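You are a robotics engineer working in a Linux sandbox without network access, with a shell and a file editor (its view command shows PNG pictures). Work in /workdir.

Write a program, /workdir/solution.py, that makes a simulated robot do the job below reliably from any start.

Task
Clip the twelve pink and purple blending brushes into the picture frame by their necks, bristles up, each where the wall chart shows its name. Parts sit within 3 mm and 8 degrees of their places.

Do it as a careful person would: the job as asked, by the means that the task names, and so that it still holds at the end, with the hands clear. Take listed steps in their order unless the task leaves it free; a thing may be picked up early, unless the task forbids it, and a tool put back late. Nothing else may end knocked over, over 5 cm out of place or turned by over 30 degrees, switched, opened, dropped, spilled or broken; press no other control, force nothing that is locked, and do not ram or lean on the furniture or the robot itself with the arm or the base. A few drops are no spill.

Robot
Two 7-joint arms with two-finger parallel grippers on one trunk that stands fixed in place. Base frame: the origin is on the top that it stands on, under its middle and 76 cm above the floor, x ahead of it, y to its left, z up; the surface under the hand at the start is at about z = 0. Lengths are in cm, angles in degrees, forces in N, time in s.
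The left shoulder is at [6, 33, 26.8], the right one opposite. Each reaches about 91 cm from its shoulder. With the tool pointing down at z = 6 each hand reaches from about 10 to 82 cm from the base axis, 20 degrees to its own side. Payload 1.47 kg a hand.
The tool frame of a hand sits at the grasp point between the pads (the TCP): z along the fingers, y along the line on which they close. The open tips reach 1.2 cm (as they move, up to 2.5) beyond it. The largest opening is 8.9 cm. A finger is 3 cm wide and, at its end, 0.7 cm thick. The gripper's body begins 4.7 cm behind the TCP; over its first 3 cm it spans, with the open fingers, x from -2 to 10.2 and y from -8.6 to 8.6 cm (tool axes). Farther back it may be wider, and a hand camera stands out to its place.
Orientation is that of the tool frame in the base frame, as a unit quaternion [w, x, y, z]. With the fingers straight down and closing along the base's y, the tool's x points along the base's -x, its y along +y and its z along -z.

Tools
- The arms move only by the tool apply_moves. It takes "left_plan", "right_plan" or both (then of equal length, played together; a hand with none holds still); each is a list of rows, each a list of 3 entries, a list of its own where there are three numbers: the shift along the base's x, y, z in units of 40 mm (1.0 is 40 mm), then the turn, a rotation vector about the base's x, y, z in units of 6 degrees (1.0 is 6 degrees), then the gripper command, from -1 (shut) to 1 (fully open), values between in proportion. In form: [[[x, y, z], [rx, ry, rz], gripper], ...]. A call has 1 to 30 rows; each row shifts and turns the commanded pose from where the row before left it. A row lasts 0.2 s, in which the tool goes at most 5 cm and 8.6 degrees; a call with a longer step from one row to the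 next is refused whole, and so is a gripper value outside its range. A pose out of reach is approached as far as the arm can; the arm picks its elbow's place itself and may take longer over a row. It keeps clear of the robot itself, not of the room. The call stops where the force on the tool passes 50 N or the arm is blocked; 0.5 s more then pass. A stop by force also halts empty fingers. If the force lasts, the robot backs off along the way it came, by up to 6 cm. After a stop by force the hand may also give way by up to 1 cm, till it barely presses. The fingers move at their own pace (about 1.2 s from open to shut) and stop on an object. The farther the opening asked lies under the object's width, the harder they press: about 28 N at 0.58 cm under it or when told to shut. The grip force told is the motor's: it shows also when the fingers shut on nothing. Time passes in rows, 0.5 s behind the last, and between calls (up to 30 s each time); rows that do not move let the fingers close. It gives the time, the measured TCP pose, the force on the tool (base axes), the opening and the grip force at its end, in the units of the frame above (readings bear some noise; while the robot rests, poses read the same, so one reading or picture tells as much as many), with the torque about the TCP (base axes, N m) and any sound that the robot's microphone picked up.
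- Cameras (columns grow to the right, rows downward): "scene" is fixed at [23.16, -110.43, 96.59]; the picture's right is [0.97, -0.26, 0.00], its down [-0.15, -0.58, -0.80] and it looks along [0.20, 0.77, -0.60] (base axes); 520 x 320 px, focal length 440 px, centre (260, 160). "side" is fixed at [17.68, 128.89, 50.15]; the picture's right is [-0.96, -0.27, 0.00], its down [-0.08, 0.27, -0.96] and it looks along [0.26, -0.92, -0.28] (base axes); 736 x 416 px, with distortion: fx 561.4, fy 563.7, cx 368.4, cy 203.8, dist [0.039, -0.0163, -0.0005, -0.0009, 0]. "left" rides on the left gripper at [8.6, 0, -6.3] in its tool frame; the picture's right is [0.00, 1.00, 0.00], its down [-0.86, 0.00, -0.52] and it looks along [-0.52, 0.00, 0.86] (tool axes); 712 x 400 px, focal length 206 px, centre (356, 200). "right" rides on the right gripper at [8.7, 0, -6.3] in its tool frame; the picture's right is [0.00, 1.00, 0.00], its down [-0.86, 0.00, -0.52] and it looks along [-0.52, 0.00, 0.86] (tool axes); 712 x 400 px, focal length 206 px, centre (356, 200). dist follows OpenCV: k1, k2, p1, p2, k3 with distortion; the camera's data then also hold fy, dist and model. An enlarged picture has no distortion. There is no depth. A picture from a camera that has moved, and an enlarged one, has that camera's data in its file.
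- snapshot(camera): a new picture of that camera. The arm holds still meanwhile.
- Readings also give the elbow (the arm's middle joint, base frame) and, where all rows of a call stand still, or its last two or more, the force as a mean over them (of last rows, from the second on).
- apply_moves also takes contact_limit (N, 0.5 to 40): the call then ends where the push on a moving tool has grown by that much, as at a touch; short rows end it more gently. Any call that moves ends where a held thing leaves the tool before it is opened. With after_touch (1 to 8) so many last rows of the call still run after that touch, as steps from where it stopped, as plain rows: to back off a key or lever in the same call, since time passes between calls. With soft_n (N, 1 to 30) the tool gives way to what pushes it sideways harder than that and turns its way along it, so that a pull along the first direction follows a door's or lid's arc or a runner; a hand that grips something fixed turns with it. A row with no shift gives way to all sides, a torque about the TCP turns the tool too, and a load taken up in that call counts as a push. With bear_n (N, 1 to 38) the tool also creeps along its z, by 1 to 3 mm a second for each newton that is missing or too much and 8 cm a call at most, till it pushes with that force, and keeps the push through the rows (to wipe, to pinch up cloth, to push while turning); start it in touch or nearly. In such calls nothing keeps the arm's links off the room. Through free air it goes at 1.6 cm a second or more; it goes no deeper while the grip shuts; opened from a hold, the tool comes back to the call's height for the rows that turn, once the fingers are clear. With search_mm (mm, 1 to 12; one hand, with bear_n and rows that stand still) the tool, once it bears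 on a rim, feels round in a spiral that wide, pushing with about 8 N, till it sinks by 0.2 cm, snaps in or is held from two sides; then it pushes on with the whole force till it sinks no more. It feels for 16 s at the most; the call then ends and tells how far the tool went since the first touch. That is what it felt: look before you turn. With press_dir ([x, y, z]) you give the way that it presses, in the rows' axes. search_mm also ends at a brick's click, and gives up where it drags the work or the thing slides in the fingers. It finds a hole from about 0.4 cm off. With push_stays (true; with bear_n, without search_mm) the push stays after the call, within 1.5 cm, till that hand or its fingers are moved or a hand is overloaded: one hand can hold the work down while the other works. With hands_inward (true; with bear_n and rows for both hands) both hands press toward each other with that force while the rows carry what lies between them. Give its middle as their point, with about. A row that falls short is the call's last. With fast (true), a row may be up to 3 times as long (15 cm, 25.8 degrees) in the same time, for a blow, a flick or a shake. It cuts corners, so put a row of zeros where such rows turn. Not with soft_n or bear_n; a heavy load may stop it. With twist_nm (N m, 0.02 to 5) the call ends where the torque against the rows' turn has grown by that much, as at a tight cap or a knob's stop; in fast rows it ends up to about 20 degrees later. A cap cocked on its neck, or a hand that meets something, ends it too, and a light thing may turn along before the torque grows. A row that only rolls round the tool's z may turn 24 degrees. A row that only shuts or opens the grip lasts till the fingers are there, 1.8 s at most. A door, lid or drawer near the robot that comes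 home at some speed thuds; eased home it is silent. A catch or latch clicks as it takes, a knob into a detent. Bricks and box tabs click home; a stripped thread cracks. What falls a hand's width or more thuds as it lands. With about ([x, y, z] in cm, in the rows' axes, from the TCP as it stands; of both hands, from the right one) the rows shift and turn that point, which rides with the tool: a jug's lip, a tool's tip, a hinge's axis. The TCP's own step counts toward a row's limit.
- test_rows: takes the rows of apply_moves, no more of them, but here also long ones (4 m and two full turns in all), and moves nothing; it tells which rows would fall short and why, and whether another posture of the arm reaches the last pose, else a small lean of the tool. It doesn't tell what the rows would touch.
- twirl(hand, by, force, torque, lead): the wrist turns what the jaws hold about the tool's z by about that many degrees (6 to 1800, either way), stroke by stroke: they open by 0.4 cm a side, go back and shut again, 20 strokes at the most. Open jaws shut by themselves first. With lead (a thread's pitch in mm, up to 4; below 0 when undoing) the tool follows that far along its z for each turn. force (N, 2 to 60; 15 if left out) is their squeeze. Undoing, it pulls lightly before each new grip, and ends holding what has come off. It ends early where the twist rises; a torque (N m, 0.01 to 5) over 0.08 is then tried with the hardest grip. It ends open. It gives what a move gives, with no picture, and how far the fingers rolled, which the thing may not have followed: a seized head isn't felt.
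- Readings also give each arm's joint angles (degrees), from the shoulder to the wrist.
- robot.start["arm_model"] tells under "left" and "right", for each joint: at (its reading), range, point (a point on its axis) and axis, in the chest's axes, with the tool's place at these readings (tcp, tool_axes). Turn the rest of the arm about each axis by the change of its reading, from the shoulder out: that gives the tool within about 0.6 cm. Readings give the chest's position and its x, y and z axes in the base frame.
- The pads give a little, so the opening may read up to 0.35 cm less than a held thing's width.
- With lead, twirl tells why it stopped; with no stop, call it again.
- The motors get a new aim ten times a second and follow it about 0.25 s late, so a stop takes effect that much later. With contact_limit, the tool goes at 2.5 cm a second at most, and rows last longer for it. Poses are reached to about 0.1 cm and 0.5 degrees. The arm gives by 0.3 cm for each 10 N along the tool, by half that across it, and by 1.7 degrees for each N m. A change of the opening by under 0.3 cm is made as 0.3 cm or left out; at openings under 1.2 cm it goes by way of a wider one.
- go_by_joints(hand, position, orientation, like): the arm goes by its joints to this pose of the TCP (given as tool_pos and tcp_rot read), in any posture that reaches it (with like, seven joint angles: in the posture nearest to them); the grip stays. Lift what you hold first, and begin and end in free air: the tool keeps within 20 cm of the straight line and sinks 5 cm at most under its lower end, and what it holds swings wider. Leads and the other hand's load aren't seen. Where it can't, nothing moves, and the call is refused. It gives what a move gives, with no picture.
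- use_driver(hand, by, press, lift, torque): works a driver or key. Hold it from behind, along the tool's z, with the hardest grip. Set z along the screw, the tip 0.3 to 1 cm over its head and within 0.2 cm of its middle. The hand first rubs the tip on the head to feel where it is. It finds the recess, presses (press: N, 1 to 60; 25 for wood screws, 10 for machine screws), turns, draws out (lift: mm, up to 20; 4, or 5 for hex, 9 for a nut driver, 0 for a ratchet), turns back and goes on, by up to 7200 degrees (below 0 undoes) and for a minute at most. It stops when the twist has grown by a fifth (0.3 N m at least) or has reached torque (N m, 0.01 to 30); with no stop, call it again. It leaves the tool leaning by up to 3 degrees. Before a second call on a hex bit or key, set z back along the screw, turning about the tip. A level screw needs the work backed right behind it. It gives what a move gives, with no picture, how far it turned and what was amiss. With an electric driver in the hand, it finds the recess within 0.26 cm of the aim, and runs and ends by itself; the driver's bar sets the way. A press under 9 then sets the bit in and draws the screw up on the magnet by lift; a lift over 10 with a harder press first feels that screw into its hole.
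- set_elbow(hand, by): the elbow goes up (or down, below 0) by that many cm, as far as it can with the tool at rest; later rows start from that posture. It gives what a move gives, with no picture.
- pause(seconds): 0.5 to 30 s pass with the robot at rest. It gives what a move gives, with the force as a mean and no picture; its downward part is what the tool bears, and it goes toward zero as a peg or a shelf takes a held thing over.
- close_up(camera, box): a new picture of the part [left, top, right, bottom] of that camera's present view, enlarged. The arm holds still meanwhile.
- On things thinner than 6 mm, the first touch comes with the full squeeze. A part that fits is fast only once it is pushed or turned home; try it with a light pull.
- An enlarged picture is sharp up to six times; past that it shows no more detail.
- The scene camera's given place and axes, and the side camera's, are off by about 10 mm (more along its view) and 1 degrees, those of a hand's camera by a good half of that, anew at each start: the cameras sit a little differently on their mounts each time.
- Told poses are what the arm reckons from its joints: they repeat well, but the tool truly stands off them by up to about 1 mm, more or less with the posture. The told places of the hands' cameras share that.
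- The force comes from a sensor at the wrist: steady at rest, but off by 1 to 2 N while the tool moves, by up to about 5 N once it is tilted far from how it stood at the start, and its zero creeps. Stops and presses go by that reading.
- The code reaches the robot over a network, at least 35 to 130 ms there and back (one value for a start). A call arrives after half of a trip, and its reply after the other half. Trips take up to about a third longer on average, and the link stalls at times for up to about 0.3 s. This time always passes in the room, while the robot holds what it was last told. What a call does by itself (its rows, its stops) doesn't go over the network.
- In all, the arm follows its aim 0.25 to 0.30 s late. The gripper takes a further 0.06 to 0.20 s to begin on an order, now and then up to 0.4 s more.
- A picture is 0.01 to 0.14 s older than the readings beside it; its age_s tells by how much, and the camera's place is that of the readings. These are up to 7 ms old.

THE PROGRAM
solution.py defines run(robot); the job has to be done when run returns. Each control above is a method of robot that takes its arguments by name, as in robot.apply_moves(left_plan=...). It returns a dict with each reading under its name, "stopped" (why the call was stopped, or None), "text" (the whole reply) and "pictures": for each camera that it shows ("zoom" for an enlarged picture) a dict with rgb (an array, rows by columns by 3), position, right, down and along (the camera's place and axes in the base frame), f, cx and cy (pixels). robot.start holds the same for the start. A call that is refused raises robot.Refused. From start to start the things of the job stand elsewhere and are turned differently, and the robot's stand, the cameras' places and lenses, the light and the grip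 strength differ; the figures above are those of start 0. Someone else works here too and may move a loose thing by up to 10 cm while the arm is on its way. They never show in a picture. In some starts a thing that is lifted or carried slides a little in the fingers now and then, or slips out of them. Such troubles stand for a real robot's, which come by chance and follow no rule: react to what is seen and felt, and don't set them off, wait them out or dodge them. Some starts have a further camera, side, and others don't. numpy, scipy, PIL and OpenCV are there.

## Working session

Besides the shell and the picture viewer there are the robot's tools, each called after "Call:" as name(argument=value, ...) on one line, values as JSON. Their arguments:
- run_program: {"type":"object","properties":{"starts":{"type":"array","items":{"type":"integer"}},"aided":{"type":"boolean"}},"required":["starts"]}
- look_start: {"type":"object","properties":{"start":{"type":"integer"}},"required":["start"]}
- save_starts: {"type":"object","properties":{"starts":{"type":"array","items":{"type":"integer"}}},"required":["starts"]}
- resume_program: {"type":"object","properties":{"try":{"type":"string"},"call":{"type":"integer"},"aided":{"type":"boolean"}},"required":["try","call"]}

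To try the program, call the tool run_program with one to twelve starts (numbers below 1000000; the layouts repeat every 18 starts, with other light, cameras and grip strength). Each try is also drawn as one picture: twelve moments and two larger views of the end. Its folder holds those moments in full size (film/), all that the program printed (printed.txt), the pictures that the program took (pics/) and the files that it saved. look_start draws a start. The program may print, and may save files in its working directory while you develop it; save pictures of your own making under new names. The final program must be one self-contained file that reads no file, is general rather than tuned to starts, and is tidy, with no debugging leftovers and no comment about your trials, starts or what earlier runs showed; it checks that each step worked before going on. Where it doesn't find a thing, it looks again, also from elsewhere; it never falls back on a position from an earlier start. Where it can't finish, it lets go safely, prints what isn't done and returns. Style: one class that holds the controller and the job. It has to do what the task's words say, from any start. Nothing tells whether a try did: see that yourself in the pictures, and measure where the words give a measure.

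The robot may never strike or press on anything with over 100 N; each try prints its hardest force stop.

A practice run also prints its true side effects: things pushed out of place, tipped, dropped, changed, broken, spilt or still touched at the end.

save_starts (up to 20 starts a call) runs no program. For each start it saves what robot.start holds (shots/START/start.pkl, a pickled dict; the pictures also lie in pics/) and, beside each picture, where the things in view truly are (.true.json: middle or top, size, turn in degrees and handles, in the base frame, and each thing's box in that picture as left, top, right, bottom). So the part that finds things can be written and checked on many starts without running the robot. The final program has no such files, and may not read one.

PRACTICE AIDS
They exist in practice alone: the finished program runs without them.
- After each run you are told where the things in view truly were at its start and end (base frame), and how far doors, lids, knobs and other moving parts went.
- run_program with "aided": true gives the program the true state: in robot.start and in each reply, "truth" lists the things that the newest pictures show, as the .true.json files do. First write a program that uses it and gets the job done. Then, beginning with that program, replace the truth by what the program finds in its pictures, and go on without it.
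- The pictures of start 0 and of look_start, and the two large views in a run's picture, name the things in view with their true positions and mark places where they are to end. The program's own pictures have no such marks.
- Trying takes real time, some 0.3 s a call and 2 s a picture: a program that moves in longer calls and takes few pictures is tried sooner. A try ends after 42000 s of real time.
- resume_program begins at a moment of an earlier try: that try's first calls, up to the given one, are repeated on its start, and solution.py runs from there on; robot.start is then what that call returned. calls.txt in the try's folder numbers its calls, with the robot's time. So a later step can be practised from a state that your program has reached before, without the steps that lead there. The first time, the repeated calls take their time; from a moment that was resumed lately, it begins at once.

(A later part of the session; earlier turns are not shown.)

```bash
cd /workdir && sed -n 1,420p solution.py
```

```text
"""Clips twelve labelled blending brushes into a picture frame, in the order of the wall chart.

Lengths are in cm and angles in degrees. A pose is [x, y, z, yaw, pitch, roll]. A brush's own x runs
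along its middle line toward its head, its z the way of its bristles. A clip's own y runs from its
mouth to its back. A tool with no pitch or roll points straight down, with its camera behind it.
"""
from itertools import product
from types import SimpleNamespace

import cv2
import numpy as np
from scipy.interpolate import PchipInterpolator
from scipy.optimize import least_squares
from scipy.spatial.transform import Rotation

SIDE = {'left': 1, 'right': -1}
OTHER = {'left': 'right', 'right': 'left'}
DOWN = np.diag([-1.0, 1.0, -1.0])
WIDE_OPEN = 8.88
FINGER_TIP = 2.5          # how far nearly shut fingers reach past the TCP
FINGER_THICKNESS = 0.75
TIP_HEIGHT = 0.14         # height of the fingertips above what a brush lies on when it is taken
OVER_RIM = 1.15           # how much higher they stay on an upright head, so that they clear the frame's rim
PICTURE = np.array([712, 400])
CAMERA_PLACE = np.array([8.65, 0, -6.3])
CAMERA_AXES = np.array([[0, 1, 0], [-0.856, 0, -0.517], [-0.517, 0, 0.856]]).T
CRUISE = 12.0             # heights of the TCP for an empty hand, for carrying and for a change of posture
CARRY = 8.8
HIGH = 21.0
SPAN = 62.0               # how far from its shoulder a hand works with ease
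MEETING = (42.0, 20.0)    # how far ahead and how high the hands meet to pass a brush
VIEWING = (5.5, 3.5)      # how far the tool is drawn back and shifted from a grasp to see a brush steeply
LETTER = 16               # height in pixels at which lettering is compared

# Sections of handle and neck: place along the brush, half width, half thickness, height of the middle.
HANDLE = np.array([
    [-7.46, 0.00, 0.00, 0.10], [-7.38, 0.29, 0.13, 0.09], [-7.14, 0.47, 0.24, 0.07], [-6.48, 0.70, 0.38, 0.03],
    [-5.44, 0.87, 0.53, 0.01], [-4.19, 0.95, 0.59, 0.00], [-2.94, 0.92, 0.58, 0.00], [-1.94, 0.79, 0.50, 0.00],
    [-0.94, 0.61, 0.40, 0.00], [0.06, 0.44, 0.31, 0.00], [1.26, 0.33, 0.25, 0.00], [2.46, 0.28, 0.24, 0.00],
    [3.60, 0.30, 0.25, 0.00]])
# Sections of the head: height, half length, half width.
HEAD = np.array([
    [-0.58, 0.00, 0.00], [-0.53, 0.85, 0.55], [-0.32, 1.48, 0.92], [-0.02, 1.73, 1.13], [0.19, 1.84, 1.17],
    [0.42, 1.79, 1.15], [0.65, 1.68, 1.12], [1.26, 1.72, 1.18], [1.62, 1.42, 0.98], [1.86, 0.00, 0.00]])
HEAD_MIDDLE = 5.62
BRUSH_AXIS = 0.58         # height of a lying brush's middle line
NECK = 3.13               # the place along the brush that sits in the clip
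GRIP = -3.7               # the place along the brush where it is held for clipping

# How far a fit may move a brush that lies level, one that may tip in the fingers, and one that may lie in any way.
LEVEL = np.array([1, 1, 0, 10, 0, 0])
IN_FINGERS = np.array([0.5, 0.1, 0.3, 2, 5, 0])
FREE = np.array([1, 1, 1, 10, 10, 20])

# Grasps: the place along the brush, and the yaw and pitch of the tool against it.
CLIPPING_GRASPS = [(GRIP, 180, 0), (GRIP - 0.5, 180, 0), (GRIP + 0.4, 180, 0)]
NUDGING_GRASPS = [(-1.5, 180, 0), (HEAD_MIDDLE, 0, 0)]
OTHER_GRASPS = list(product([1.0, 1.8, 0.0, -1.5, -4.4, -6.0, HEAD_MIDDLE], [180, 0], [0, 20, -20, 35, 50]))

# Poses of the left hand for calibrating its camera, mirrored for the right one: x, y, z, yaw, pitch.
SURVEY = [(32, 28, 22, 180, 31), (30, 28, 20, 180, 0), (28, 26, 16, 180, -25), (28, 26, 12, 180, 15),
          (32, 28, 16, 110, 0), (36, 26, 18, -105, 10)]

FRAME_INSIDE = (30.6, 25.0)
CLIP_ROWS = [(10.8, 20.65), (-4.5, 19.12)]    # each row's place in the frame, and its length from clip to clip
BACKING = 0.9             # height of the frame's backing
RIM = 2.0                 # height of the frame's rim
RIM_WIDTH = 6.5
# The line of a clip's tongue from its lip to its back: place across the clip, height above the backing.
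TONGUE = np.array([[-0.88, 0.79], [-0.7, 0.69], [-0.45, 0.74], [-0.1, 0.86], [0.45, 0.9], [0.62, 0.87]])
MOUTH = -1.65             # where the neck comes down, across from the middle of a clip's plate
UNDER_LIP = -0.95         # where it has passed the tip of the lip
SEAT = 0.17               # where the neck sits in the clip
ON_TONGUE = 0.64          # how much higher the neck lies on top of the tongue than under it
HOLD_DOWN = 18            # newtons with which the frame is held
CAUGHT = 2.2              # newtons of weight that are more than a brush and less than a side of the frame


def require(condition, trouble):
    if not condition:
        raise RuntimeError(trouble)


def without(things, *these):
    return [thing for thing in things if not any(thing is this for this in these)]


def wrap(angle):
    return (angle + 180) % 360 - 180


def difference(pose, other):
    return np.r_[pose[:3] - other[:3], wrap(pose[3:] - other[3:])]


def same_place(pose, other):
    return (np.abs(difference(pose, other)[[0, 1, 3]]) < [0.8, 0.8, 6]).all()


def turn(angles):
    return Rotation.from_euler('ZYX', angles, degrees=True).as_matrix()


def pose_of(position, matrix):
    return np.r_[position, Rotation.from_matrix(matrix).as_euler('ZYX', degrees=True)]


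def to_base(pose, points):
    return np.asarray(points, float) @ turn(pose[3:]).T + pose[:3]


def to_local(pose, points):
    return (np.asarray(points, float) - pose[:3]) @ turn(pose[3:])


def compose(pose, relative):
    """The pose that `relative`, given in the axes of `pose`, has in the base frame."""
    return pose_of(to_base(pose, relative[:3]), turn(pose[3:]) @ turn(relative[3:]))


def invert(pose):
    return pose_of(to_local(pose, [0, 0, 0]), turn(pose[3:]).T)


def about(pivot, angles):
    """The change of a pose that turns it about one of its own points."""
    return np.r_[pivot - turn(angles) @ pivot, angles]


def unrolled(pose):
    return np.r_[pose[:5], 0]


def varied(pose, along, across, up, yaw, pitch):
    """A pose under all combinations of these shifts and turns."""
    changes = np.array(list(product(along, across, up, yaw, pitch, [0])), float)
    return np.c_[to_base(unrolled(pose), changes[:, :3]), pose[3:] + changes[:, 3:]]


def raised(pose, height):
    return np.r_[pose[:2], height, pose[3:]]


def backed(tool, distance, ahead=0.0):
    """A tool's pose drawn back along its fingers, and shifted away from its camera's side."""
    return np.r_[to_base(tool, [ahead, 0, distance]), tool[3:]]


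def grid(xs, ys, z):
    """Points of a level plane, with rows along x and columns along y."""
    return np.stack(np.broadcast_arrays(np.asarray(xs, float)[:, None], np.asarray(ys, float)[None], z), -1)


def corners(xs, ys, zs):
    return np.array(list(product(xs, ys, zs)), float)


def unit(vectors):
    return vectors / np.maximum(np.linalg.norm(vectors, axis=-1, keepdims=True), 1e-9)


def half_width(along):
    head = 1.17 * np.sqrt(np.maximum(1 - ((along - HEAD_MIDDLE) / 1.85) ** 2, 0))
    return np.maximum(np.interp(along, HANDLE[:, 0], HANDLE[:, 1], 0, 0), head)


def rim_height(points):
    """The height of the frame above its backing at these points, which are given in its axes."""
    out = (np.abs(points[..., :2]) - np.array(FRAME_INSIDE) / 2).max(-1)
    return np.interp(out, [-0.05, 0, 1.75], [0, 0.28, RIM - BACKING])


def around(pose, length=7.9, width=1.6):
    """The corners of a box that holds a brush at this pose."""
    return to_base(pose, corners([-length, length], [-width, width], [-0.6, 1.9]))


def off_line(pose, points):
    """How far points are from the middle line of a brush at this pose, as seen from above."""
    x, y, _ = np.moveaxis(to_local(np.r_[pose[:4], 0, 0], points), -1, 0)
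    return np.hypot(np.maximum(np.abs(x) - 6.5, 0), y)


def loose_brush(pose, quality, colour, tumbled=False):
    """What is known of a brush: how it lies, how well it is seen, how its label reads, and which grasps failed."""
    return SimpleNamespace(pose=pose, quality=quality, colour=colour, tumbled=tumbled, reading=None, failed=[])


def brush_surface():
    """Points, normals and edges of a mesh of the brush in its own axes."""
    ring = np.linspace(0, 2 * np.pi, 32, endpoint=False)
    cos, sin = np.cos(ring), np.sin(ring)
    a = PchipInterpolator(np.arange(len(HANDLE)), HANDLE)(np.linspace(0.1, len(HANDLE) - 1, 60)).T[..., None]
    b = PchipInterpolator(np.arange(len(HEAD)), HEAD)(np.linspace(0.1, len(HEAD) - 1.1, 19)).T[..., None]
    parts = [np.stack(np.broadcast_arrays(a[0], a[1] * cos, a[3] + a[2] * sin), -1),
             np.stack(np.broadcast_arrays(HEAD_MIDDLE + b[1] * cos, b[2] * sin, b[0]), -1)]
    points = np.vstack(parts)
    normals = np.vstack([np.cross(np.roll(p, -1, 1) - np.roll(p, 1, 1), np.gradient(p, axis=0)) for p in parts])
    index = np.arange(points.size // 3).reshape(-1, len(ring))
    rings = np.delete(index[:-1], len(parts[0]) - 1, 0).ravel()
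    edges = np.r_[np.c_[index.ravel(), np.roll(index, -1, 1).ravel()], np.c_[rings, rings + len(ring)]]
    return points.reshape(-1, 3), unit(normals).reshape(-1, 3), edges


def clip_edges():
    """Points on the edges of a clip's tongue and plate in its own axes, and the directions of these edges."""
    arc, across = np.radians(np.linspace(15, 165, 9)), np.linspace(*TONGUE[[0, -1], 0], 16)
    lines = [np.c_[0.32 * np.cos(arc), TONGUE[0] + np.sin(arc)[:, None] * [-0.2, 0.19]],
             np.linspace([-0.27, 0.87, 0.63], [0.27, 0.87, 0.63], 6)]
    for side in (1, -1):
        lines += [np.c_[np.full(16, 0.32 * side), across, np.interp(across, *TONGUE.T)],
                  np.linspace([1.2 * side, -0.65, 0.18], [1.2 * side, 0.65, 0.18], 12)]
        lines += [np.linspace([0.5 * side, y, 0.18], [1.08 * side, y, 0.18], 5) for y in (-0.77, 0.77)]
    return np.vstack(lines), unit(np.vstack([np.gradient(line, axis=0) for line in lines]))


def frame_edge(depths):
    """Points at these distances outside the frame's inner edge, in its axes: one row for each distance."""
    share = np.linspace(-1, 1, 100)
    edge = np.r_[share + 1j, share - 1j, 1j * share + 1, 1j * share - 1]
    edge = edge.real * FRAME_INSIDE[0] / 2 + 1j * edge.imag * FRAME_INSIDE[1] / 2
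    ring = edge + np.array(depths)[:, None] * np.repeat([1j, -1j, 1, -1], 100)
    return np.dstack([ring.real, ring.imag, np.zeros(ring.shape)])


SURFACE, NORMALS, EDGES = brush_surface()
CLIP_POINTS, CLIP_DIRECTIONS = clip_edges()
CELL = 0.2                # the map of the table: its step and its points
TABLE = grid(np.arange(5, 80, CELL), np.arange(-65, 65, CELL), 1.2)


class BrushRack:
    """The controller of both arms and the job that they do."""

    def __init__(self, robot):
        self.robot = robot
        self.now = dict(robot.start)
        self.grip = {hand: WIDE_OPEN for hand in SIDE}
        self.mount = {hand: np.zeros(6) for hand in SIDE}
        self.unloaded = {hand: 0.0 for hand in SIDE}      # the upward force that each hand reads when empty
        self.glare = {hand: 0.0 for hand in SIDE}         # the share of each hand's pictures that is washed out
        self.names = []           # the name that the chart shows for each clip
        self.frame = None         # pose of the frame's inside
        self.clips = []           # poses of the clips in the frame's axes, in the chart's order
        self.free = None          # map of the distance to the nearest thing on the table
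        self.brushes = []         # the brushes that lie loose
        self.legible = 1.0        # the likeness to a name that a label has when it gives that name
        self.clipped = set()      # the clips whose brushes sit in them
        self.last_seen = []       # the brush for each clip as it was last seen or held
        self.carried = None       # the brush in hand
        self.holder = None        # the hand that holds the frame down, and the row that it holds it for

    # ---------------------------------------------------------------- moving

    def call(self, name, **arguments):
        """Calls one of the robot's tools, keeps the readings, and makes sure that a carried brush is still there."""
        reply = getattr(self.robot, name)(**arguments)
        self.now.update(reply)
        brush = self.carried
        if brush:
            brush.pose = compose(self.pose(brush.hand), brush.held)
            if 'left the tool' in str(reply['stopped']) or self.now[brush.hand + '_opening'] < 0.25:
                self.carried = None
                raise RuntimeError('the brush slipped out of the fingers')
        return reply

    def pose(self, hand):
        w, x, y, z = self.now[hand + '_tcp_rot']
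        return pose_of(self.now[hand + '_tool_pos'], Rotation.from_quat([x, y, z, w]).as_matrix() @ DOWN)

    def row(self, hand, shift=(0, 0, 0), spin=(0, 0, 0)):
        return [[float(v) / 4 for v in shift], [float(v) / 6 for v in spin], 2 * self.grip[hand] / WIDE_OPEN - 1]

    def rows(self, hand, poses, stride, swing):
        """Rows that lead through these poses in steps of at most `stride` cm and `swing` degrees."""
        rows, here = [], self.pose(hand)
        for goal in poses:
            change = difference(goal, here)
            count = int(np.ceil(max(np.linalg.norm(change[:3]) / stride, np.abs(change[3:]).sum() / swing) - 0.01))
            for _ in range(count):
                after = here + change / count
                spin = Rotation.from_matrix(turn(after[3:]) @ turn(here[3:]).T).as_rotvec(degrees=True)
                rows.append(self.row(hand, after[:3] - here[:3], spin))
                here = after
        return rows or [self.row(hand)]

    def move(self, hand, *poses, stride=4.0, **options):
        """Goes through these poses. False if the hand was stopped or fell short."""
        rows = self.rows(hand, poses, stride, 8.0)
        for first in range(0, len(rows), 30):
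            if self.call('apply_moves', **{hand + '_plan': rows[first:first + 30]}, **options)['stopped']:
                return False
        miss = np.abs(difference(poses[-1], self.pose(hand)))
        return miss[:3].max() < 0.6 and miss[3:].max() < 3

    def reaches(self, hand, *poses):
        return 'fall short' not in self.robot.test_rows(**{hand + '_plan': self.rows(hand, poses, 25, 45)})['text']

    def set_grip(self, hand, opening):
        self.grip[hand] = float(np.clip(opening, 0, WIDE_OPEN))
        self.call('apply_moves', **{hand + '_plan': [self.row(hand)]})
        return self.now[hand + '_opening']

    def rise(self, hand, height):
        """Goes up to a height; near its shoulder the hand may have to move ahead for that."""
        for ahead in (0, 0, 3, 6):
            pose = self.pose(hand)
            if pose[2] < height - 1.4:
                self.move(hand, raised(pose, height) + [ahead, 0, 0, 0, 0, 0], stride=2.5)
        return self.pose(hand)[2] > height - 1.4

    def shoulder(self, hand):
        return np.array(self.robot.start['arm_model'][hand]['point'][0][:2])

    def bearing(self, hand, place):
        x, y = place[:2] - self.shoulder(hand)
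        return np.degrees(np.arctan2(y, x))

    def joint_sense(self, hand):
        return np.sign(self.robot.start['arm_model'][hand]['axis'][0][2])

    def route(self, hand, goal, height):
        """Poses that lead up to `height`, across and down to the goal, turning the way that the wrist allows."""
        start, end = (raised(pose, max(pose[2], height)) for pose in (self.pose(hand), goal))
        change, sense = difference(end, start), self.joint_sense(hand)
        wrist = self.now[hand + '_joint angles'][6] + sense * (
            self.bearing(hand, end) - self.bearing(hand, start) - change[3])
        if abs(wrist) > 185:
            change[3] += 360 * sense * np.sign(wrist)
        across = np.array([start, start + change / 2, end])
        if abs(change[3]) > 60:       # a wide turn needs room between the hand and its shoulder
            out = across[:, :2] - self.shoulder(hand)
            across[:, :2] += unit(out) * np.maximum(27 - np.linalg.norm(out, axis=1, keepdims=True), 0)
        return [start, *across, end, goal]

    def raise_elbow(self, hand, height):
        """Brings up an elbow that has swung to the side. Close to its shoulder the hand has to move out for that."""
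        for distance in (0, 32):
            pose = self.pose(hand)
            if abs(self.now[hand + '_joint angles'][4]) > 40 and (np.abs(pose[4:]) < [40, 5]).all():
                above, out = raised(pose, max(pose[2], height)), pose[:2] - self.shoulder(hand)
                if np.linalg.norm(out) < distance:
                    self.move(hand, above, np.r_[self.shoulder(hand) + distance * unit(out), above[2:]])
                self.attempt('Raising the elbow', self.call, 'set_elbow', hand=hand, by=20)

    def change_posture(self, hand, goal):
        """Goes by the joints to high above a pose, into the posture that has the elbow up and the wrist unflipped."""
        bearing, sense = self.bearing(hand, goal), self.joint_sense(hand)
        upright = [sense * bearing, -10, 0, 130, 0, 60, np.clip(wrap(sense * (bearing - goal[3]) - 180), -170, 170)]
        x, y, z, w = Rotation.from_matrix(turn(goal[3:]) @ DOWN).as_quat().tolist()
        try:
            self.rise(hand, HIGH)
            self.call('go_by_joints', hand=hand, position=raised(goal, max(goal[2], HIGH))[:3].tolist(),
                      orientation=[w, x, y, z], like=[float(angle) for angle in upright])
        except self.robot.Refused:
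            return False
        return True

    def travel(self, hand, goal, height=CRUISE):
        """Goes to a pose over the top of what lies on the table, if need be in another posture of the arm."""
        twist, bend = self.now[hand + '_joint angles'][4:6]
        if abs(twist) > 100 and bend < 0 and not self.carried:
            self.change_posture(hand, goal)
        self.raise_elbow(hand, height)
        route = self.route(hand, goal, height)
        if self.reaches(hand, *route):
            return self.move(hand, *route)
        return self.change_posture(hand, goal) and self.reaches(hand, goal) and self.move(hand, goal)

    def park(self, hand):
        """Takes an empty hand out of the other's way."""
        self.release_frame(hand)
        place = np.r_[self.shoulder(hand) + [27, 14 * SIDE[hand]], HIGH]
        if np.linalg.norm(self.pose(hand)[:3] - place) > 2:
            self.travel(hand, np.r_[place, self.bearing(hand, place) + 180, 0, 0])

    def make_room(self, hand, place):
        """Frees this hand for work at a place, and takes the other one away if it is near."""
        self.release_frame(hand)
        other = OTHER[hand]
        if SIDE[other] * (self.pose(other)[1] - place[1]) < (22 if self.holder else 30):
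            self.park(other)

    def go_above(self, hand, place, height):
        """Brings a hand's camera to about this far above a place. False if it can't get there."""
        self.make_room(hand, place)
        self.grip[hand] = WIDE_OPEN
        bearing, distance = self.bearing(hand, place), np.linalg.norm(place[:2] - self.shoulder(hand))
        reach = np.clip(distance, 31, 62)
        angles = [bearing + 180, 15 - np.degrees(np.arctan2(reach - distance, height)), 0]
        camera = np.r_[self.shoulder(hand), height] + turn([bearing, 0, 0]) @ [reach, 0, 0]
        return self.travel(hand, np.r_[camera - turn(angles) @ DOWN @ CAMERA_PLACE, angles])

    def look_at(self, hand, place, height):
        return self.snapshot(hand) if self.go_above(hand, place, height) else None

    # ---------------------------------------------------------------- pictures

    def view_of(self, hand, picture):
        """A picture with its camera's data and the state of its hand."""
        view = SimpleNamespace(
            rgb=np.ascontiguousarray(picture['rgb']), f=picture['f'], centre=np.array([picture['cx'], picture['cy']]),
            position=np.array(picture['position']), axes=np.c_[picture['right'], picture['down'], picture['along']],
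            tool=self.pose(hand), opening=self.now[hand + '_opening'], edges=None)
        return self.correct(view, self.mount[hand])

    @staticmethod
    def correct(view, mount):
        """Allows for how the camera sits on its mount."""
        view.position = view.position + view.axes @ mount[:3]
        view.axes = view.axes @ Rotation.from_rotvec(mount[3:], degrees=True).as_matrix()
        return view

    def snapshot(self, hand):
        return self.view_of(hand, self.call('snapshot', camera=hand)['pictures'][hand])

    def close_up(self, hand, points):
        """An enlarged picture that takes in these points."""
        tool = self.pose(hand)
        camera = SimpleNamespace(position=to_base(tool, DOWN @ CAMERA_PLACE), axes=turn(tool[3:]) @ DOWN @ CAMERA_AXES,
```

```bash
cd /workdir && sed -n 1130,1634p solution.py
```

```text
    # ---------------------------------------------------------------- taking and laying down

    def obstacles(self, brush):
        """Points of the other brushes, the frame and the clips near a brush."""
        span = np.arange(-10, 10, 0.15)
        x, y, _ = to_local(self.frame, brush.pose[:3])
        frame = grid(x + span, y + span, 0.0).reshape(-1, 3)
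        frame[:, 2] = rim_height(frame)
        for clip in self.clips:
            frame[(np.abs(frame[:, :2] - clip[:2] + [0, 0.1]) < [0.4, 1.0]).all(1), 2] = 1.0
        frame = frame[(np.abs(frame[:, :2]) < np.array(FRAME_INSIDE) / 2 + RIM_WIDTH).all(1)]
        others = [other.pose for other in without(self.brushes, brush)] + [self.seated_pose(k) for k in self.clipped]
        return np.vstack([to_base(self.frame, frame)] + [
            to_base(pose, SURFACE) for pose in others if np.linalg.norm(pose[:2] - brush.pose[:2]) < 18])

    @staticmethod
    def fingers_at(brush, grasp, obstacles):
        """For a grasp: the tool's pose, the opening, and the least room that this leaves beside a finger."""
        along, yaw, pitch = grasp
        middle = np.r_[to_base(brush.pose, [along, 0, 0]), brush.pose[3:5], 0]
        corner = turn([yaw, pitch, 0]) @ [1.5 * np.sign(pitch), 0, -FINGER_TIP]
        tips = TIP_HEIGHT - BRUSH_AXIS + OVER_RIM * (along > NECK and abs(brush.pose[5]) < 35)
        tool = compose(middle, np.r_[[0, 0, tips] - corner, yaw, pitch, 0])

        def beside(points):
            x, y, z = to_local(tool, points).T
            near = (np.abs(x) < 1.65) & (z > -FINGER_TIP)
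            return y[near], np.where(z[near] + FINGER_TIP > 1.3, 1.4, FINGER_THICKNESS)

        own, _ = beside(to_base(brush.pose, SURFACE))
        y, thickness = beside(obstacles)
        gaps = np.array([np.min((-y - thickness)[y <= 0], initial=9) + own.min(),
                         np.min((y - thickness)[y > 0], initial=9) - own.max()])
        low, high = np.array([own.min(), own.max()]) + np.clip(gaps / 2, 0.08, 0.45) * [-1, 1]
        return compose(tool, np.array([0, (low + high) / 2, 0, 0, 0, 0])), high - low, gaps.min() / 2

    def choose_grasp(self, hand, brush, grasps):
        """The handiest grasp in reach that is least like those that have failed on a brush as it lies, or None."""
        obstacles, options = self.obstacles(brush), []
        handy = 0 if 45 < -SIDE[hand] * brush.pose[5] < 135 else 180      # so that one pass turns it upright
        for grasp in grasps:
            tool, _, room = self.fingers_at(brush, grasp, obstacles)
            along, yaw, pitch = grasp
            cost = 0.1 * abs(along - GRIP) if grasp in CLIPPING_GRASPS else (
                1 + 0.05 * abs(along) + 0.02 * abs(pitch) + 0.1 * (yaw != handy))
            cost += 2 * max(0.3 - room, 0) + 10 * (room < 0.1) + 20 * brush.failed.count(grasp)
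            cost += sum(1 + (abs(pitch) == abs(failed[2])) for failed in brush.failed if abs(along - failed[0]) < 1.1)
            options.append((cost, grasp, tool))
        for margin, (_, grasp, tool) in product((1.5, 0), sorted(options, key=lambda option: option[0])):
            nearer = tool + np.r_[margin * unit(self.shoulder(hand) - tool[:2]), 0, 0, 0, 0]
            if self.reaches(hand, *self.route(hand, backed(tool, *VIEWING), CRUISE), tool, nearer):
                return grasp
        return None

    def look_closely(self, hand, brush):
        """Measures a brush, its neighbours and any clip by its neck from just above them."""
        view = self.close_up(hand, around(brush.pose, width=4))
        pose, quality = self.fit_level(view, brush.pose)
        require(quality > 0.25, 'the brush is no longer where it was')
        brush.pose = pose
        neck = to_local(self.frame, to_base(pose, [NECK, 0, 0]))
        distances = [np.linalg.norm(clip[:2] - neck[:2]) for clip in self.clips]
        if min(distances) < 3.5:
            self.align_frame(hand, view, int(np.argmin(distances)), 0.36)
        for other in without(self.brushes, brush):
            if np.linalg.norm(other.pose[:2] - pose[:2]) < 6:
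                refined, quality = self.fit([view], other.pose, 0.15 * LEVEL)
                other.pose = refined if quality > 0.35 else other.pose

    def take(self, hand, brush, grasp, shallower):
        """Takes hold of a brush as it lies, with the fingertips this much higher than usual."""
        brush.failed.append(grasp)
        tool, self.grip[hand], _ = self.fingers_at(brush, grasp, self.obstacles(brush))
        require(self.travel(hand, backed(tool, *VIEWING)), 'the hand did not get above the brush')
        self.look_closely(hand, brush)
        self.unloaded[hand] = self.now[hand + '_force'][2]
        tool, opening, _ = self.fingers_at(brush, grasp, self.obstacles(brush))
        tool = backed(tool, shallower)
        if abs(opening - self.grip[hand]) > 0.3:
            self.set_grip(hand, opening)
        self.move(hand, backed(tool, 4.5), backed(tool, 1.6))
        if not self.move(hand, backed(tool, -0.35 * brush.tumbled), stride=0.2, contact_limit=3):
            self.move(hand, backed(self.pose(hand), 0.1))
        elif self.pose(hand)[2] > tool[2] + 0.06:
            self.move(hand, tool, contact_limit=3)
        if self.pose(hand)[2] > tool[2] + 0.25 + 0.1 * brush.tumbled or not 0.3 < self.set_grip(hand, 0) < 2.8:
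            self.set_grip(hand, opening)
            self.move(hand, backed(tool, 4.5))
            raise RuntimeError('the fingers did not get the brush')
        self.brushes = without(self.brushes, brush)
        brush.origin = np.r_[brush.pose[:2], brush.pose[2] - BRUSH_AXIS, brush.pose[3], 0, 0]
        self.note_hold(hand, brush, grasp)

    def note_hold(self, hand, brush, grasp):
        """Notes how a brush sits in the fingers, which have drawn it into line and turned it flat or on edge."""
        brush.hand, brush.grasp, brush.held = hand, grasp, compose(invert(self.pose(hand)), brush.pose)
        brush.held[[1, 3]] = 0, grasp[1]
        if brush.tumbled and grasp[0] < NECK:
            between = np.interp(grasp[0] + np.linspace(-1.5, 1.5, 7), HANDLE[:, 0], HANDLE[:, 1:3].sum(1)).max()
            on_edge, roll = self.now[hand + '_opening'] < between - 0.05, brush.held[5]
            brush.held[5] = np.copysign(90, roll) if on_edge else 180 * (abs(roll) > 90)
        brush.pose, self.carried = compose(self.pose(hand), brush.held), brush

    def hangs(self, hand):
        """Looks whether a brush that is carried by its handle has tipped head down, and notes how it then hangs."""
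        brush, steps = self.carried, np.array([-1, 0, 1])
        if brush.tumbled or brush.grasp not in CLIPPING_GRASPS:
            return False
        view, pivot = self.close_up(hand, around(brush.pose, width=4)), np.array([brush.grasp[0], 0, 0])
        options = [self.scan([view], pose, varied(pose, np.arange(-0.9, 1, 0.15), 0.1 * steps, 0.25 * steps - 0.15,
                                                  steps, 2 * steps), ends=1.5)
                   for pose in (compose(brush.pose, about(pivot, [0, tip, 0])) for tip in (0, *range(12, 49, 6)))]
        pose, support = max(options, key=lambda option: option[1])
        if support > options[0][1] + 0.05:
            pose, quality = self.fit([view], pose, IN_FINGERS)
            if quality > self.fit([view], options[0][0], IN_FINGERS)[1] + 0.08:
                brush.pose, brush.held = pose, compose(invert(self.pose(hand)), pose)
        return brush.held[4] > 8

    def carrying_height(self, hand):
        """The height of the TCP at which no part of the carried brush hangs lower than that of a level one."""
        return CARRY + max(self.pose(hand)[2] - to_base(self.carried.pose, SURFACE)[:, 2].min() - 2.8, 0)

    def lift(self, hand):
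        """Lifts the carried brush. If the weight shows that the frame comes with it, sets it back and lets go."""
        start = self.pose(hand)
        if self.on_frame(self.carried.pose) and start[2] < 5.5:
            self.release_frame(OTHER[hand])       # a caught brush would lever the frame against that hand
            self.move(hand, raised(start, start[2] + 2), stride=0.7)
            if self.unloaded[hand] - self.call('pause', seconds=0.5)[hand + '_force'][2] > CAUGHT:
                self.move(hand, start, stride=0.3, contact_limit=8)
                self.let_go(hand)
                raise RuntimeError('the brush is caught on the frame')
        return self.rise(hand, CARRY)

    def let_go(self, hand):
        """Opens just wide enough to free the carried brush, and backs off."""
        brush, self.carried = self.carried, None
        brush.reading, brush.failed = None, []
        self.brushes.append(brush)
        self.set_grip(hand, max(self.now[hand + '_opening'] + 0.7, 1.8))
        self.move(hand, backed(self.pose(hand), 3.5), backed(self.pose(hand), *VIEWING), stride=2.0)

    def free_spots(self, hand, side):
        """Poses for the carried brush on the bare table, the handiest first.

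        With a side other than 0 they are in reach of the hand on that side, and if possible on that side of the frame.
        """
        spots = corners(np.arange(16, 62, 2), np.arange(-56, 57), [-90, -45, -20, 0, 20, 45, 90])
        middles, ways = spots[:, :1] + 1j * spots[:, 1:2], np.exp(1j * np.radians(spots[:, 2:]))
        lines = middles + ways * np.linspace(-6.5, 6.5, 7)
        lines = np.dstack([lines.real, lines.imag, np.zeros(lines.shape)])
        in_frame = to_local(self.frame, lines)[..., :2]
        room = np.min([self.pick(self.free, (lines - TABLE[0, 0])[..., 1::-1] / CELL),
                       (np.abs(in_frame) - np.array(FRAME_INSIDE) / 2).max(-1) - RIM_WIDTH,
                       *(off_line(other.pose, lines) - 1.2 for other in self.brushes)], (0, 2))
        grasps = middles + ways * [GRIP, self.carried.grasp[0]]
        reach = {name: np.abs(grasps - complex(*self.shoulder(name))) for name in SIDE}
        nearest = np.min([np.abs(grasps), *reach.values()], (0, 2))       # to the trunk and the shoulders
        cost = (np.linalg.norm(spots[:, :2] - self.carried.pose[:2], axis=1) + 0.05 * np.abs(spots[:, 2])
                + 15 * np.maximum(3.2 - room, 0) + 5 * np.maximum(28 - nearest, 0)
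                + 2 * np.maximum(reach[hand].max(1) - 58, 0) + 30 * (side * in_frame[:, 3, 1] < 3 * abs(side)))
        good = (room > 2.2) & (nearest > 22) & (reach[hand].max(1) < 68)
        if side:
            good &= reach['left' if side > 0 else 'right'][:, 0] < SPAN - 2
        chosen = []
        for x, y, yaw in spots[good][cost[good].argsort()]:
            if len(chosen) < 5 and all(np.hypot(x - other[0], y - other[1]) > 4 for other in chosen):
                chosen.append(np.array([x, y, 0, yaw, 0, 0]))
        return chosen

    def tool_over(self, spot):
        """The tool's pose that sets the carried brush down on a spot, as flat and upright as the hand can lean."""
        held = self.carried.held
        tool = compose(spot + [0, 0, 0, 0, 0, held[5] * (abs(held[5]) > 20)], invert(held))
        tool[4:] = np.clip(tool[4:], [-25, -20], [55, 20])
        tips = corners([-1.5, 1.5], [-1.7, 1.7], [-FINGER_TIP])
        return raised(tool, spot[2] + tool[2] - to_base(tool, np.r_[to_base(held, SURFACE), tips])[:, 2].min())

    def lay_down(self, hand, index):
        """Lays the carried brush on a free spot for the hand that is to clip it, or failing that wherever it can."""
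        side = self.side_of(index) * (abs(self.carried.held[5]) < 45)
        spots = self.free_spots(hand, side) + self.free_spots(hand, 0) + [self.carried.origin]
        if not self.lift(hand):
            return self.set_down_here()
        if self.hangs(hand):
            self.rise(hand, self.carrying_height(hand))
        for strict, spot in product((True, False), spots):
            tool = self.tool_over(spot)
            above, height = raised(tool, tool[2] + 3), self.carrying_height(hand)
            self.make_room(hand, spot)
            if strict and not self.reaches(hand, *self.route(hand, above, height), tool):
                continue
            if self.travel(hand, above, height):
                self.move(hand, raised(tool, tool[2] - 0.3), stride=0.3, contact_limit=4)
                if self.pose(hand)[2] < tool[2] + (0.45 if strict else 1.2):
                    return self.let_go(hand)
        return self.set_down_here()

    def set_down_here(self):
        """Lowers the carried brush until it touches something, and lets go of it."""
        hand = self.carried.hand
        self.move(hand, raised(self.pose(hand), FINGER_TIP), stride=0.3, contact_limit=4)
        self.let_go(hand)

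    def pass_over(self, giver):
        """Turns the carried brush by a quarter or a half turn, by passing it between hands that lean to each other."""
        taker, brush = OTHER[giver], self.carried
        along, yaw, _ = brush.grasp
        grasp = (along + 4.7 if along <= -3 else min(GRIP, along - 4.5), yaw, 0)
        lean = 90 if abs(brush.held[5]) > 135 else 50
        upright = {hand: np.array([MEETING[0], 16 * SIDE[hand], MEETING[1], 180, 0, 0]) for hand in SIDE}
        leaning = {hand: upright[hand] + np.array([0, -6, 0, 0, 0, lean]) * SIDE[hand] for hand in SIDE}
        require(self.lift(giver), 'the brush could not be lifted')
        self.release_frame(taker)
        self.grip[taker] = 4.5
        for hand in (taker, giver):
            self.make_room(hand, upright[hand] + [0, 14 * SIDE[hand], 0, 0, 0, 0])
            require(self.travel(hand, upright[hand]), 'the hands did not get to each other')
        try:
            require(self.move(giver, leaning[giver], backed(leaning[giver], -8)), 'the brush could not be held out')
            tool = backed(np.r_[to_base(brush.pose, [grasp[0], 0, 0]), leaning[taker][3:]], FINGER_TIP - 0.8)
            require(self.move(taker, backed(tool, 8), backed(tool, 3)) and self.move(taker, tool, contact_limit=4)
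                    and self.set_grip(taker, 0) > 0.3, 'the other hand did not get the brush')
            self.note_hold(taker, brush, grasp)
        finally:
            holder = brush.hand
            self.set_grip(OTHER[holder], 4.5)
            for hand in (OTHER[holder], holder):
                self.move(hand, backed(self.pose(hand), 6), upright[hand])

    # ---------------------------------------------------------------- holding the frame

    def hold_frame(self, hand, index):
        """Presses the rim down on this hand's side, in line with a clip, so that clipping won't shove the frame."""
        if self.holder == (hand, index // 6) and self.now[hand + '_force'][2] > 0.6 * HOLD_DOWN:
            return
        self.find_frame(hand)
        side = SIDE[hand]
        spot = compose(self.frame, np.array([self.clips[index][0], side * (FRAME_INSIDE[1] / 2 + 2.2),
                                             RIM - BACKING + FINGER_TIP, -90 * side, min(-12 * side, 0), 0]))
        self.grip[hand] = 0.0
        require(self.travel(hand, raised(spot, spot[2] + 1.5)), 'the hand did not get above the rim')
        self.holder = (hand, index // 6)
        self.move(hand, raised(spot, spot[2] - 1.2), stride=0.2, contact_limit=3)
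        require(abs(self.pose(hand)[2] - spot[2]) < 0.9, 'the rim was not felt')
        way = unit(np.r_[0.3 * unit(self.shoulder(hand) - spot[:2]), -1])       # the arm gives outward as it presses
        self.call('apply_moves', **{hand + '_plan': [self.row(hand)] * 4}, bear_n=HOLD_DOWN, push_stays=True,
                  press_dir=way.tolist())
        require(self.now[hand + '_force'][2] > 0.6 * HOLD_DOWN, 'the frame is not held')

    def release_frame(self, hand):
        if self.holder and self.holder[0] == hand:
            self.holder = None
            self.rise(hand, CRUISE)

    # ---------------------------------------------------------------- clipping

    def neck_error(self, index, pose):
        """How far a brush at this pose is from sitting in a clip: along, across, in height and in yaw."""
        clip = compose(self.frame, self.clips[index])
        neck = to_local(clip, to_base(pose, [NECK, 0, 0])) - [0, SEAT, BRUSH_AXIS]
        return np.r_[neck, wrap(pose[3] - clip[3])]

    def is_seated(self, index, pose, slack):
        along, across, _, yaw = self.neck_error(index, pose)
        return np.hypot(along, across) < slack and abs(yaw) < 15 * slack

    def at_clip(self, index, pose):
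        """Whether a brush at this pose has its neck under a clip's tongue, so that it must not be lifted."""
        along, across, height, yaw = self.neck_error(index, pose)
        return -1.2 < along < 3.5 and -1.6 < across < 0.6 and height < 0.6 and abs(yaw) < 40

    def tool_for_neck(self, index, across):
        """The tool's pose that has the carried brush's neck lowest at this place across a clip.

        Near the rim the brush is tilted, so that it and the fingertips just clear the slope.
        """
        brush, clip = self.carried, self.clips[index]
        outside = self.now[brush.hand + '_opening'] / 2 + FINGER_THICKNESS + 0.05
        tips = to_local(brush.held, corners([-1.5, 1.5], [-outside, -1, 1, outside], [-FINGER_TIP - 0.05]))
        points = np.r_[SURFACE[SURFACE[:, 2] < 0.3][::3], tips] - [NECK, 0, 0]
        neck, tilts = to_base(clip, [0, across, 0]), corners([0, -2, -4], np.arange(0, 5), np.arange(0, -21, -2))
        angles = tilts + [0.7 * clip[3], 0, 0]
        placed = points @ turn(angles).transpose(0, 2, 1) + neck
        heights = (rim_height(placed) - placed[..., 2]).max(1) + 0.04
        best = (heights + np.abs(tilts) @ [0.02, 0.02, 0.004]).argmin()
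        pose = compose(np.r_[neck[:2], heights[best], angles[best]], np.array([-NECK, 0, 0, 0, 0, 0]))
        return compose(compose(self.frame, pose), invert(brush.held))

    def sight(self, hand, index, brush):
        """Measures a brush and its clip in one picture, and shifts the frame with the clip. Gives how well it fits."""
        view = self.close_up(hand, around(brush.pose, width=4))
        if not self.align_frame(hand, view, index, 0.24):
            self.release_frame(OTHER[hand])
            raise RuntimeError('the clip is not where it was')
        pose, quality = self.fit([view], brush.pose, LEVEL)
        if quality < 0.4:
            other, better = self.fit_level(view, brush.pose, 4.5)
            pose, quality = (other, better) if better > quality + 0.05 else (pose, quality)
        require(quality > 0.2, 'the brush does not sit as it should')
        along = to_local(pose, brush.pose[:3])[0]
        if brush is self.carried:
            # The fingers hide much of the handle, so a small shift along it is more likely an error of the fit.
            pose = compose(pose, np.array([along * (abs(along) < 0.5), 0, 0, 0, 0, 0]))
            brush.held = compose(invert(self.pose(hand)), pose)
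        brush.pose = pose
        require(abs(along) < 0.9, 'the brush has shifted along its length')
        return quality

    def feel_neck(self, hand, index):
        """Touches the top of the tongue with the neck, which tells how far the brush has tipped in the fingers."""
        brush, tool = self.carried, self.tool_for_neck(index, 0.25)
        height = tool[2] + ON_TONGUE
        require(self.move(hand, raised(tool, height + 1.8)), 'the hand did not get above the tongue')
        self.move(hand, raised(tool, height - 0.5), stride=0.15, contact_limit=2.5)
        tip = np.degrees((self.pose(hand)[2] - height) / (NECK - brush.grasp[0]))
        require(-4.5 < tip < 11, 'the brush has tipped too far in the fingers')
        brush.held = compose(brush.held, about(np.array([brush.grasp[0], 0, 0]), [0, max(tip, -1.5), 0]))

    def bring_to_clip(self, hand, index):
        """Carries the brush to its clip, and holds it just over the place before the mouth."""
        require(self.now[hand + '_opening'] > 1.6, 'the brush does not lie flat in the fingers')
        require(self.lift(hand), 'the brush could not be lifted')
        require(not self.hangs(hand), 'the brush has tipped in the fingers')
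        self.hold_frame(OTHER[hand], index)
        hover = self.tool_for_neck(index, MOUTH) + [0, -0.7, 3, 0, 0, 0]
        require(self.travel(hand, hover, CARRY), 'the hand did not get above the clip')
        require(not self.hangs(hand), 'the brush has tipped in the fingers')
        self.sight(hand, index, self.carried)
        self.feel_neck(hand, index)
        here, mouth = self.pose(hand), self.tool_for_neck(index, MOUTH)
        clear = max(here[2], mouth[2]) + 0.8
        require(self.move(hand, raised(here, clear), raised(mouth, clear), stride=1.0),
                'the hand did not get to the mouth of the clip')

    def across(self, index):
        """The place across a clip that the neck of the carried brush has reached."""
        return SEAT + self.neck_error(index, self.carried.pose)[1]

    def push_in(self, hand, index, lower=0.0):
        """Pushes the neck toward its seat, passing the lip this much lower than reckoned. False if it goes too hard."""
        stops = [stop for stop in (MOUTH, -1.45, -1.2, -0.8, -0.4) if stop > self.across(index) - 0.2] + [SEAT + 0.03]
        path = [backed(self.tool_for_neck(index, stop), np.interp(stop, [-1.4, -0.4], [-lower, 0])) for stop in stops]
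        self.move(hand, *path, stride=0.15, contact_limit=12)
        easy = not self.now['stopped'] and np.linalg.norm(self.now[hand + '_force'][:2]) < 11
        self.sight(hand, index, self.carried)
        return easy

    def pass_lip(self, hand, index):
        """Rests the brush before the mouth and pushes it in. If the neck catches on the lip, rests it more firmly."""
        for force in (2, 4, 6):
            mouth = self.tool_for_neck(index, MOUTH)
            self.move(hand, raised(mouth, mouth[2] + 0.25), stride=0.3, contact_limit=4)
            self.move(hand, raised(mouth, mouth[2] - 0.35), stride=0.1, contact_limit=force)
            lower = mouth[2] - self.pose(hand)[2]
            require(lower > -0.25, 'something is in the way before the clip')
            self.sight(hand, index, self.carried)
            self.push_in(hand, index, lower + 0.025 * force)
            if self.across(index) > UNDER_LIP:
                return
        self.move(hand, self.tool_for_neck(index, MOUTH), stride=0.3)
        raise RuntimeError('the neck does not go under the tongue')

    def seat(self, hand, index, at_clip):
        """Slides the neck of the carried brush under the tongue until it is seen to sit in its place, and lets go.

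        If that fails with the neck still clear of the clip, the brush stays in hand.
        """
        try:
            if at_clip:
                self.sight(hand, index, self.carried)
            if self.across(index) < UNDER_LIP:
                self.pass_lip(hand, index)
            for _ in range(5):
                if self.is_seated(index, self.carried.pose, 0.14) or not self.push_in(hand, index):
                    break
        finally:
            if self.carried and self.across(index) > MOUTH + 0.25:
                self.let_go(hand)

    def inspect(self, hand, index, slack):
        """Looks at a brush that has been let go in a clip. It counts as clipped only if it sits in its place."""
        brush = self.last_seen[index]
        brush.pose = np.r_[brush.pose[:2], BACKING + BRUSH_AXIS, brush.pose[3], 0, 0]
        self.clipped.discard(index)
        self.brushes = without(self.brushes, brush) + [brush]
        seen = self.sight(hand, index, brush) > 0.3
        require(seen and self.is_seated(index, brush.pose, slack), 'the brush does not sit in its place')
        self.brushes = without(self.brushes, brush)
        self.clipped.add(index)

    # ---------------------------------------------------------------- the job

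    def hand_at(self, place):
        """The hand on whose side of the frame's middle a place is."""
        return 'left' if to_local(self.frame, place[:3])[1] > 0 else 'right'

    def side_of(self, index):
        """The side whose hand has to fill a clip so that the other has room to hold the frame; 0 if either can."""
        y = self.clips[index][1] + (MOUTH + SEAT) / 2
        return int(np.sign(y)) if abs(y) > 5 else 0

    def advance(self, index, brush):
        """Clips a brush in if it lies handy for that, or else lays it so that it does."""
        nearer, at_clip = self.hand_at(brush.pose), self.at_clip(index, brush.pose)
        can_clip = {hand: SIDE[hand] != -self.side_of(index) and not brush.tumbled for hand in SIDE}
        within = {hand: np.linalg.norm(to_base(brush.pose, [GRIP, 0, 0])[:2] - self.shoulder(hand)) < SPAN
                  for hand in SIDE}
        grasps = OTHER_GRASPS if brush.tumbled else CLIPPING_GRASPS + (NUDGING_GRASPS if at_clip else OTHER_GRASPS)
        for hand in sorted((nearer, OTHER[nearer]), key=lambda hand: not (can_clip[hand] and within[hand])):
            if at_clip or (can_clip[hand] and hand == nearer and not self.on_frame(brush.pose)):
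                self.hold_frame(OTHER[hand], index)
            else:
                self.make_room(hand, brush.pose)
            grasp = self.choose_grasp(hand, brush, grasps)
            if grasp:
                break
        require(grasp, 'the brush is out of reach')
        by_rim = self.clips[index][1] + MOUTH < 1.3 - FRAME_INSIDE[1] / 2       # a fingertip will stand on its slope
        self.take(hand, brush, grasp, 0.1 * (by_rim and grasp in CLIPPING_GRASPS))
        if can_clip[hand] and (at_clip or grasp in CLIPPING_GRASPS):
            if not at_clip:
                self.bring_to_clip(hand, index)
            self.seat(hand, index, at_clip)
            self.inspect(hand, index, 0.26)
        else:
            if at_clip:
                out = turn(self.frame[3:]) @ [0, MOUTH - 0.5 - self.across(index), 0.4]
                self.move(hand, self.pose(hand) + np.r_[out, 0, 0, 0], stride=0.2, contact_limit=10)
            for _ in range(2):
                if abs(brush.held[5]) > 45 and brush.grasp[2] == 0:
                    self.pass_over(brush.hand)
            self.lay_down(brush.hand, index)

    def fill(self, index):
        """Works at one clip until its brush sits in it, or some attempts have gone by. True if nothing went wrong."""
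        smooth, doubtful = True, False
        for _ in range(7):
            try:
                brush = self.find(index, doubtful)
                if brush is None:
                    print(f'Clip {index + 1}: its brush was not found.')
                    break
                self.advance(index, brush)
                doubtful = abs(brush.pose[5]) > 20
            except (RuntimeError, self.robot.Refused) as trouble:
                print(f'Clip {index + 1}: {trouble}.')
                smooth, doubtful = False, True
            if self.carried:
                self.attempt('Laying the brush down', self.lay_down, self.carried.hand, index)
            if index in self.clipped:
                return smooth
        return False

    def check_all(self):
        """Looks closely at each of the clipped brushes once more."""
        hand = self.nearer_hand(self.frame)
        self.find_frame(hand)
        for index in sorted(self.clipped):
            pose = self.last_seen[index].pose = self.seated_pose(index)
            tool = compose(pose, np.array([GRIP, 0, FINGER_TIP - BRUSH_AXIS, 180, 0, 0]))
            self.make_room(hand, pose)
            require(self.travel(hand, backed(tool, *VIEWING)), 'the frame could not be looked over')
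            self.attempt(f'Clip {index + 1}', self.inspect, hand, index, 0.3)

    def do_job(self):
        """Fills each row from left to right, so that the room before each mouth is free, with few changes of hands."""
        self.prepare()
        rounds, hand = [0] * len(self.clips), 'left'

        def hand_for(index):
            brush = self.named(index)
            return self.hand_at(brush.pose) if brush else None

        def next_clips():
            rows = [[k for k in range(first, first + 6) if k not in self.clipped and rounds[k] < 3] for first in (0, 6)]
            return [row[0] for row in rows if row]

        while next_clips():
            index = min(next_clips(), key=lambda index: (rounds[index], hand_for(index) != hand))
            hand = hand_for(index)
            rounds[index] += 1
            if not self.fill(index) or not next_clips():
                self.attempt('Looking over the frame', self.check_all)

    def attempt(self, topic, step, *arguments, **options):
        """Takes a step, and tells what went wrong if it fails."""
        try:
            step(*arguments, **options)
        except (RuntimeError, self.robot.Refused) as trouble:
            print(f'{topic}: {trouble}.')

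    def run(self):
        self.attempt('Stopped early', self.do_job)
        if self.carried:
            self.attempt('Letting go', self.set_down_here)
        for hand in SIDE:
            self.attempt(f'The {hand} hand is not clear', self.park, hand)
        missing = [index + 1 for index in range(12) if index not in self.clipped]
        print(f'Not done: clips {missing}.' if missing else 'All twelve brushes are clipped in.')


def run(robot):
    BrushRack(robot).run()
```

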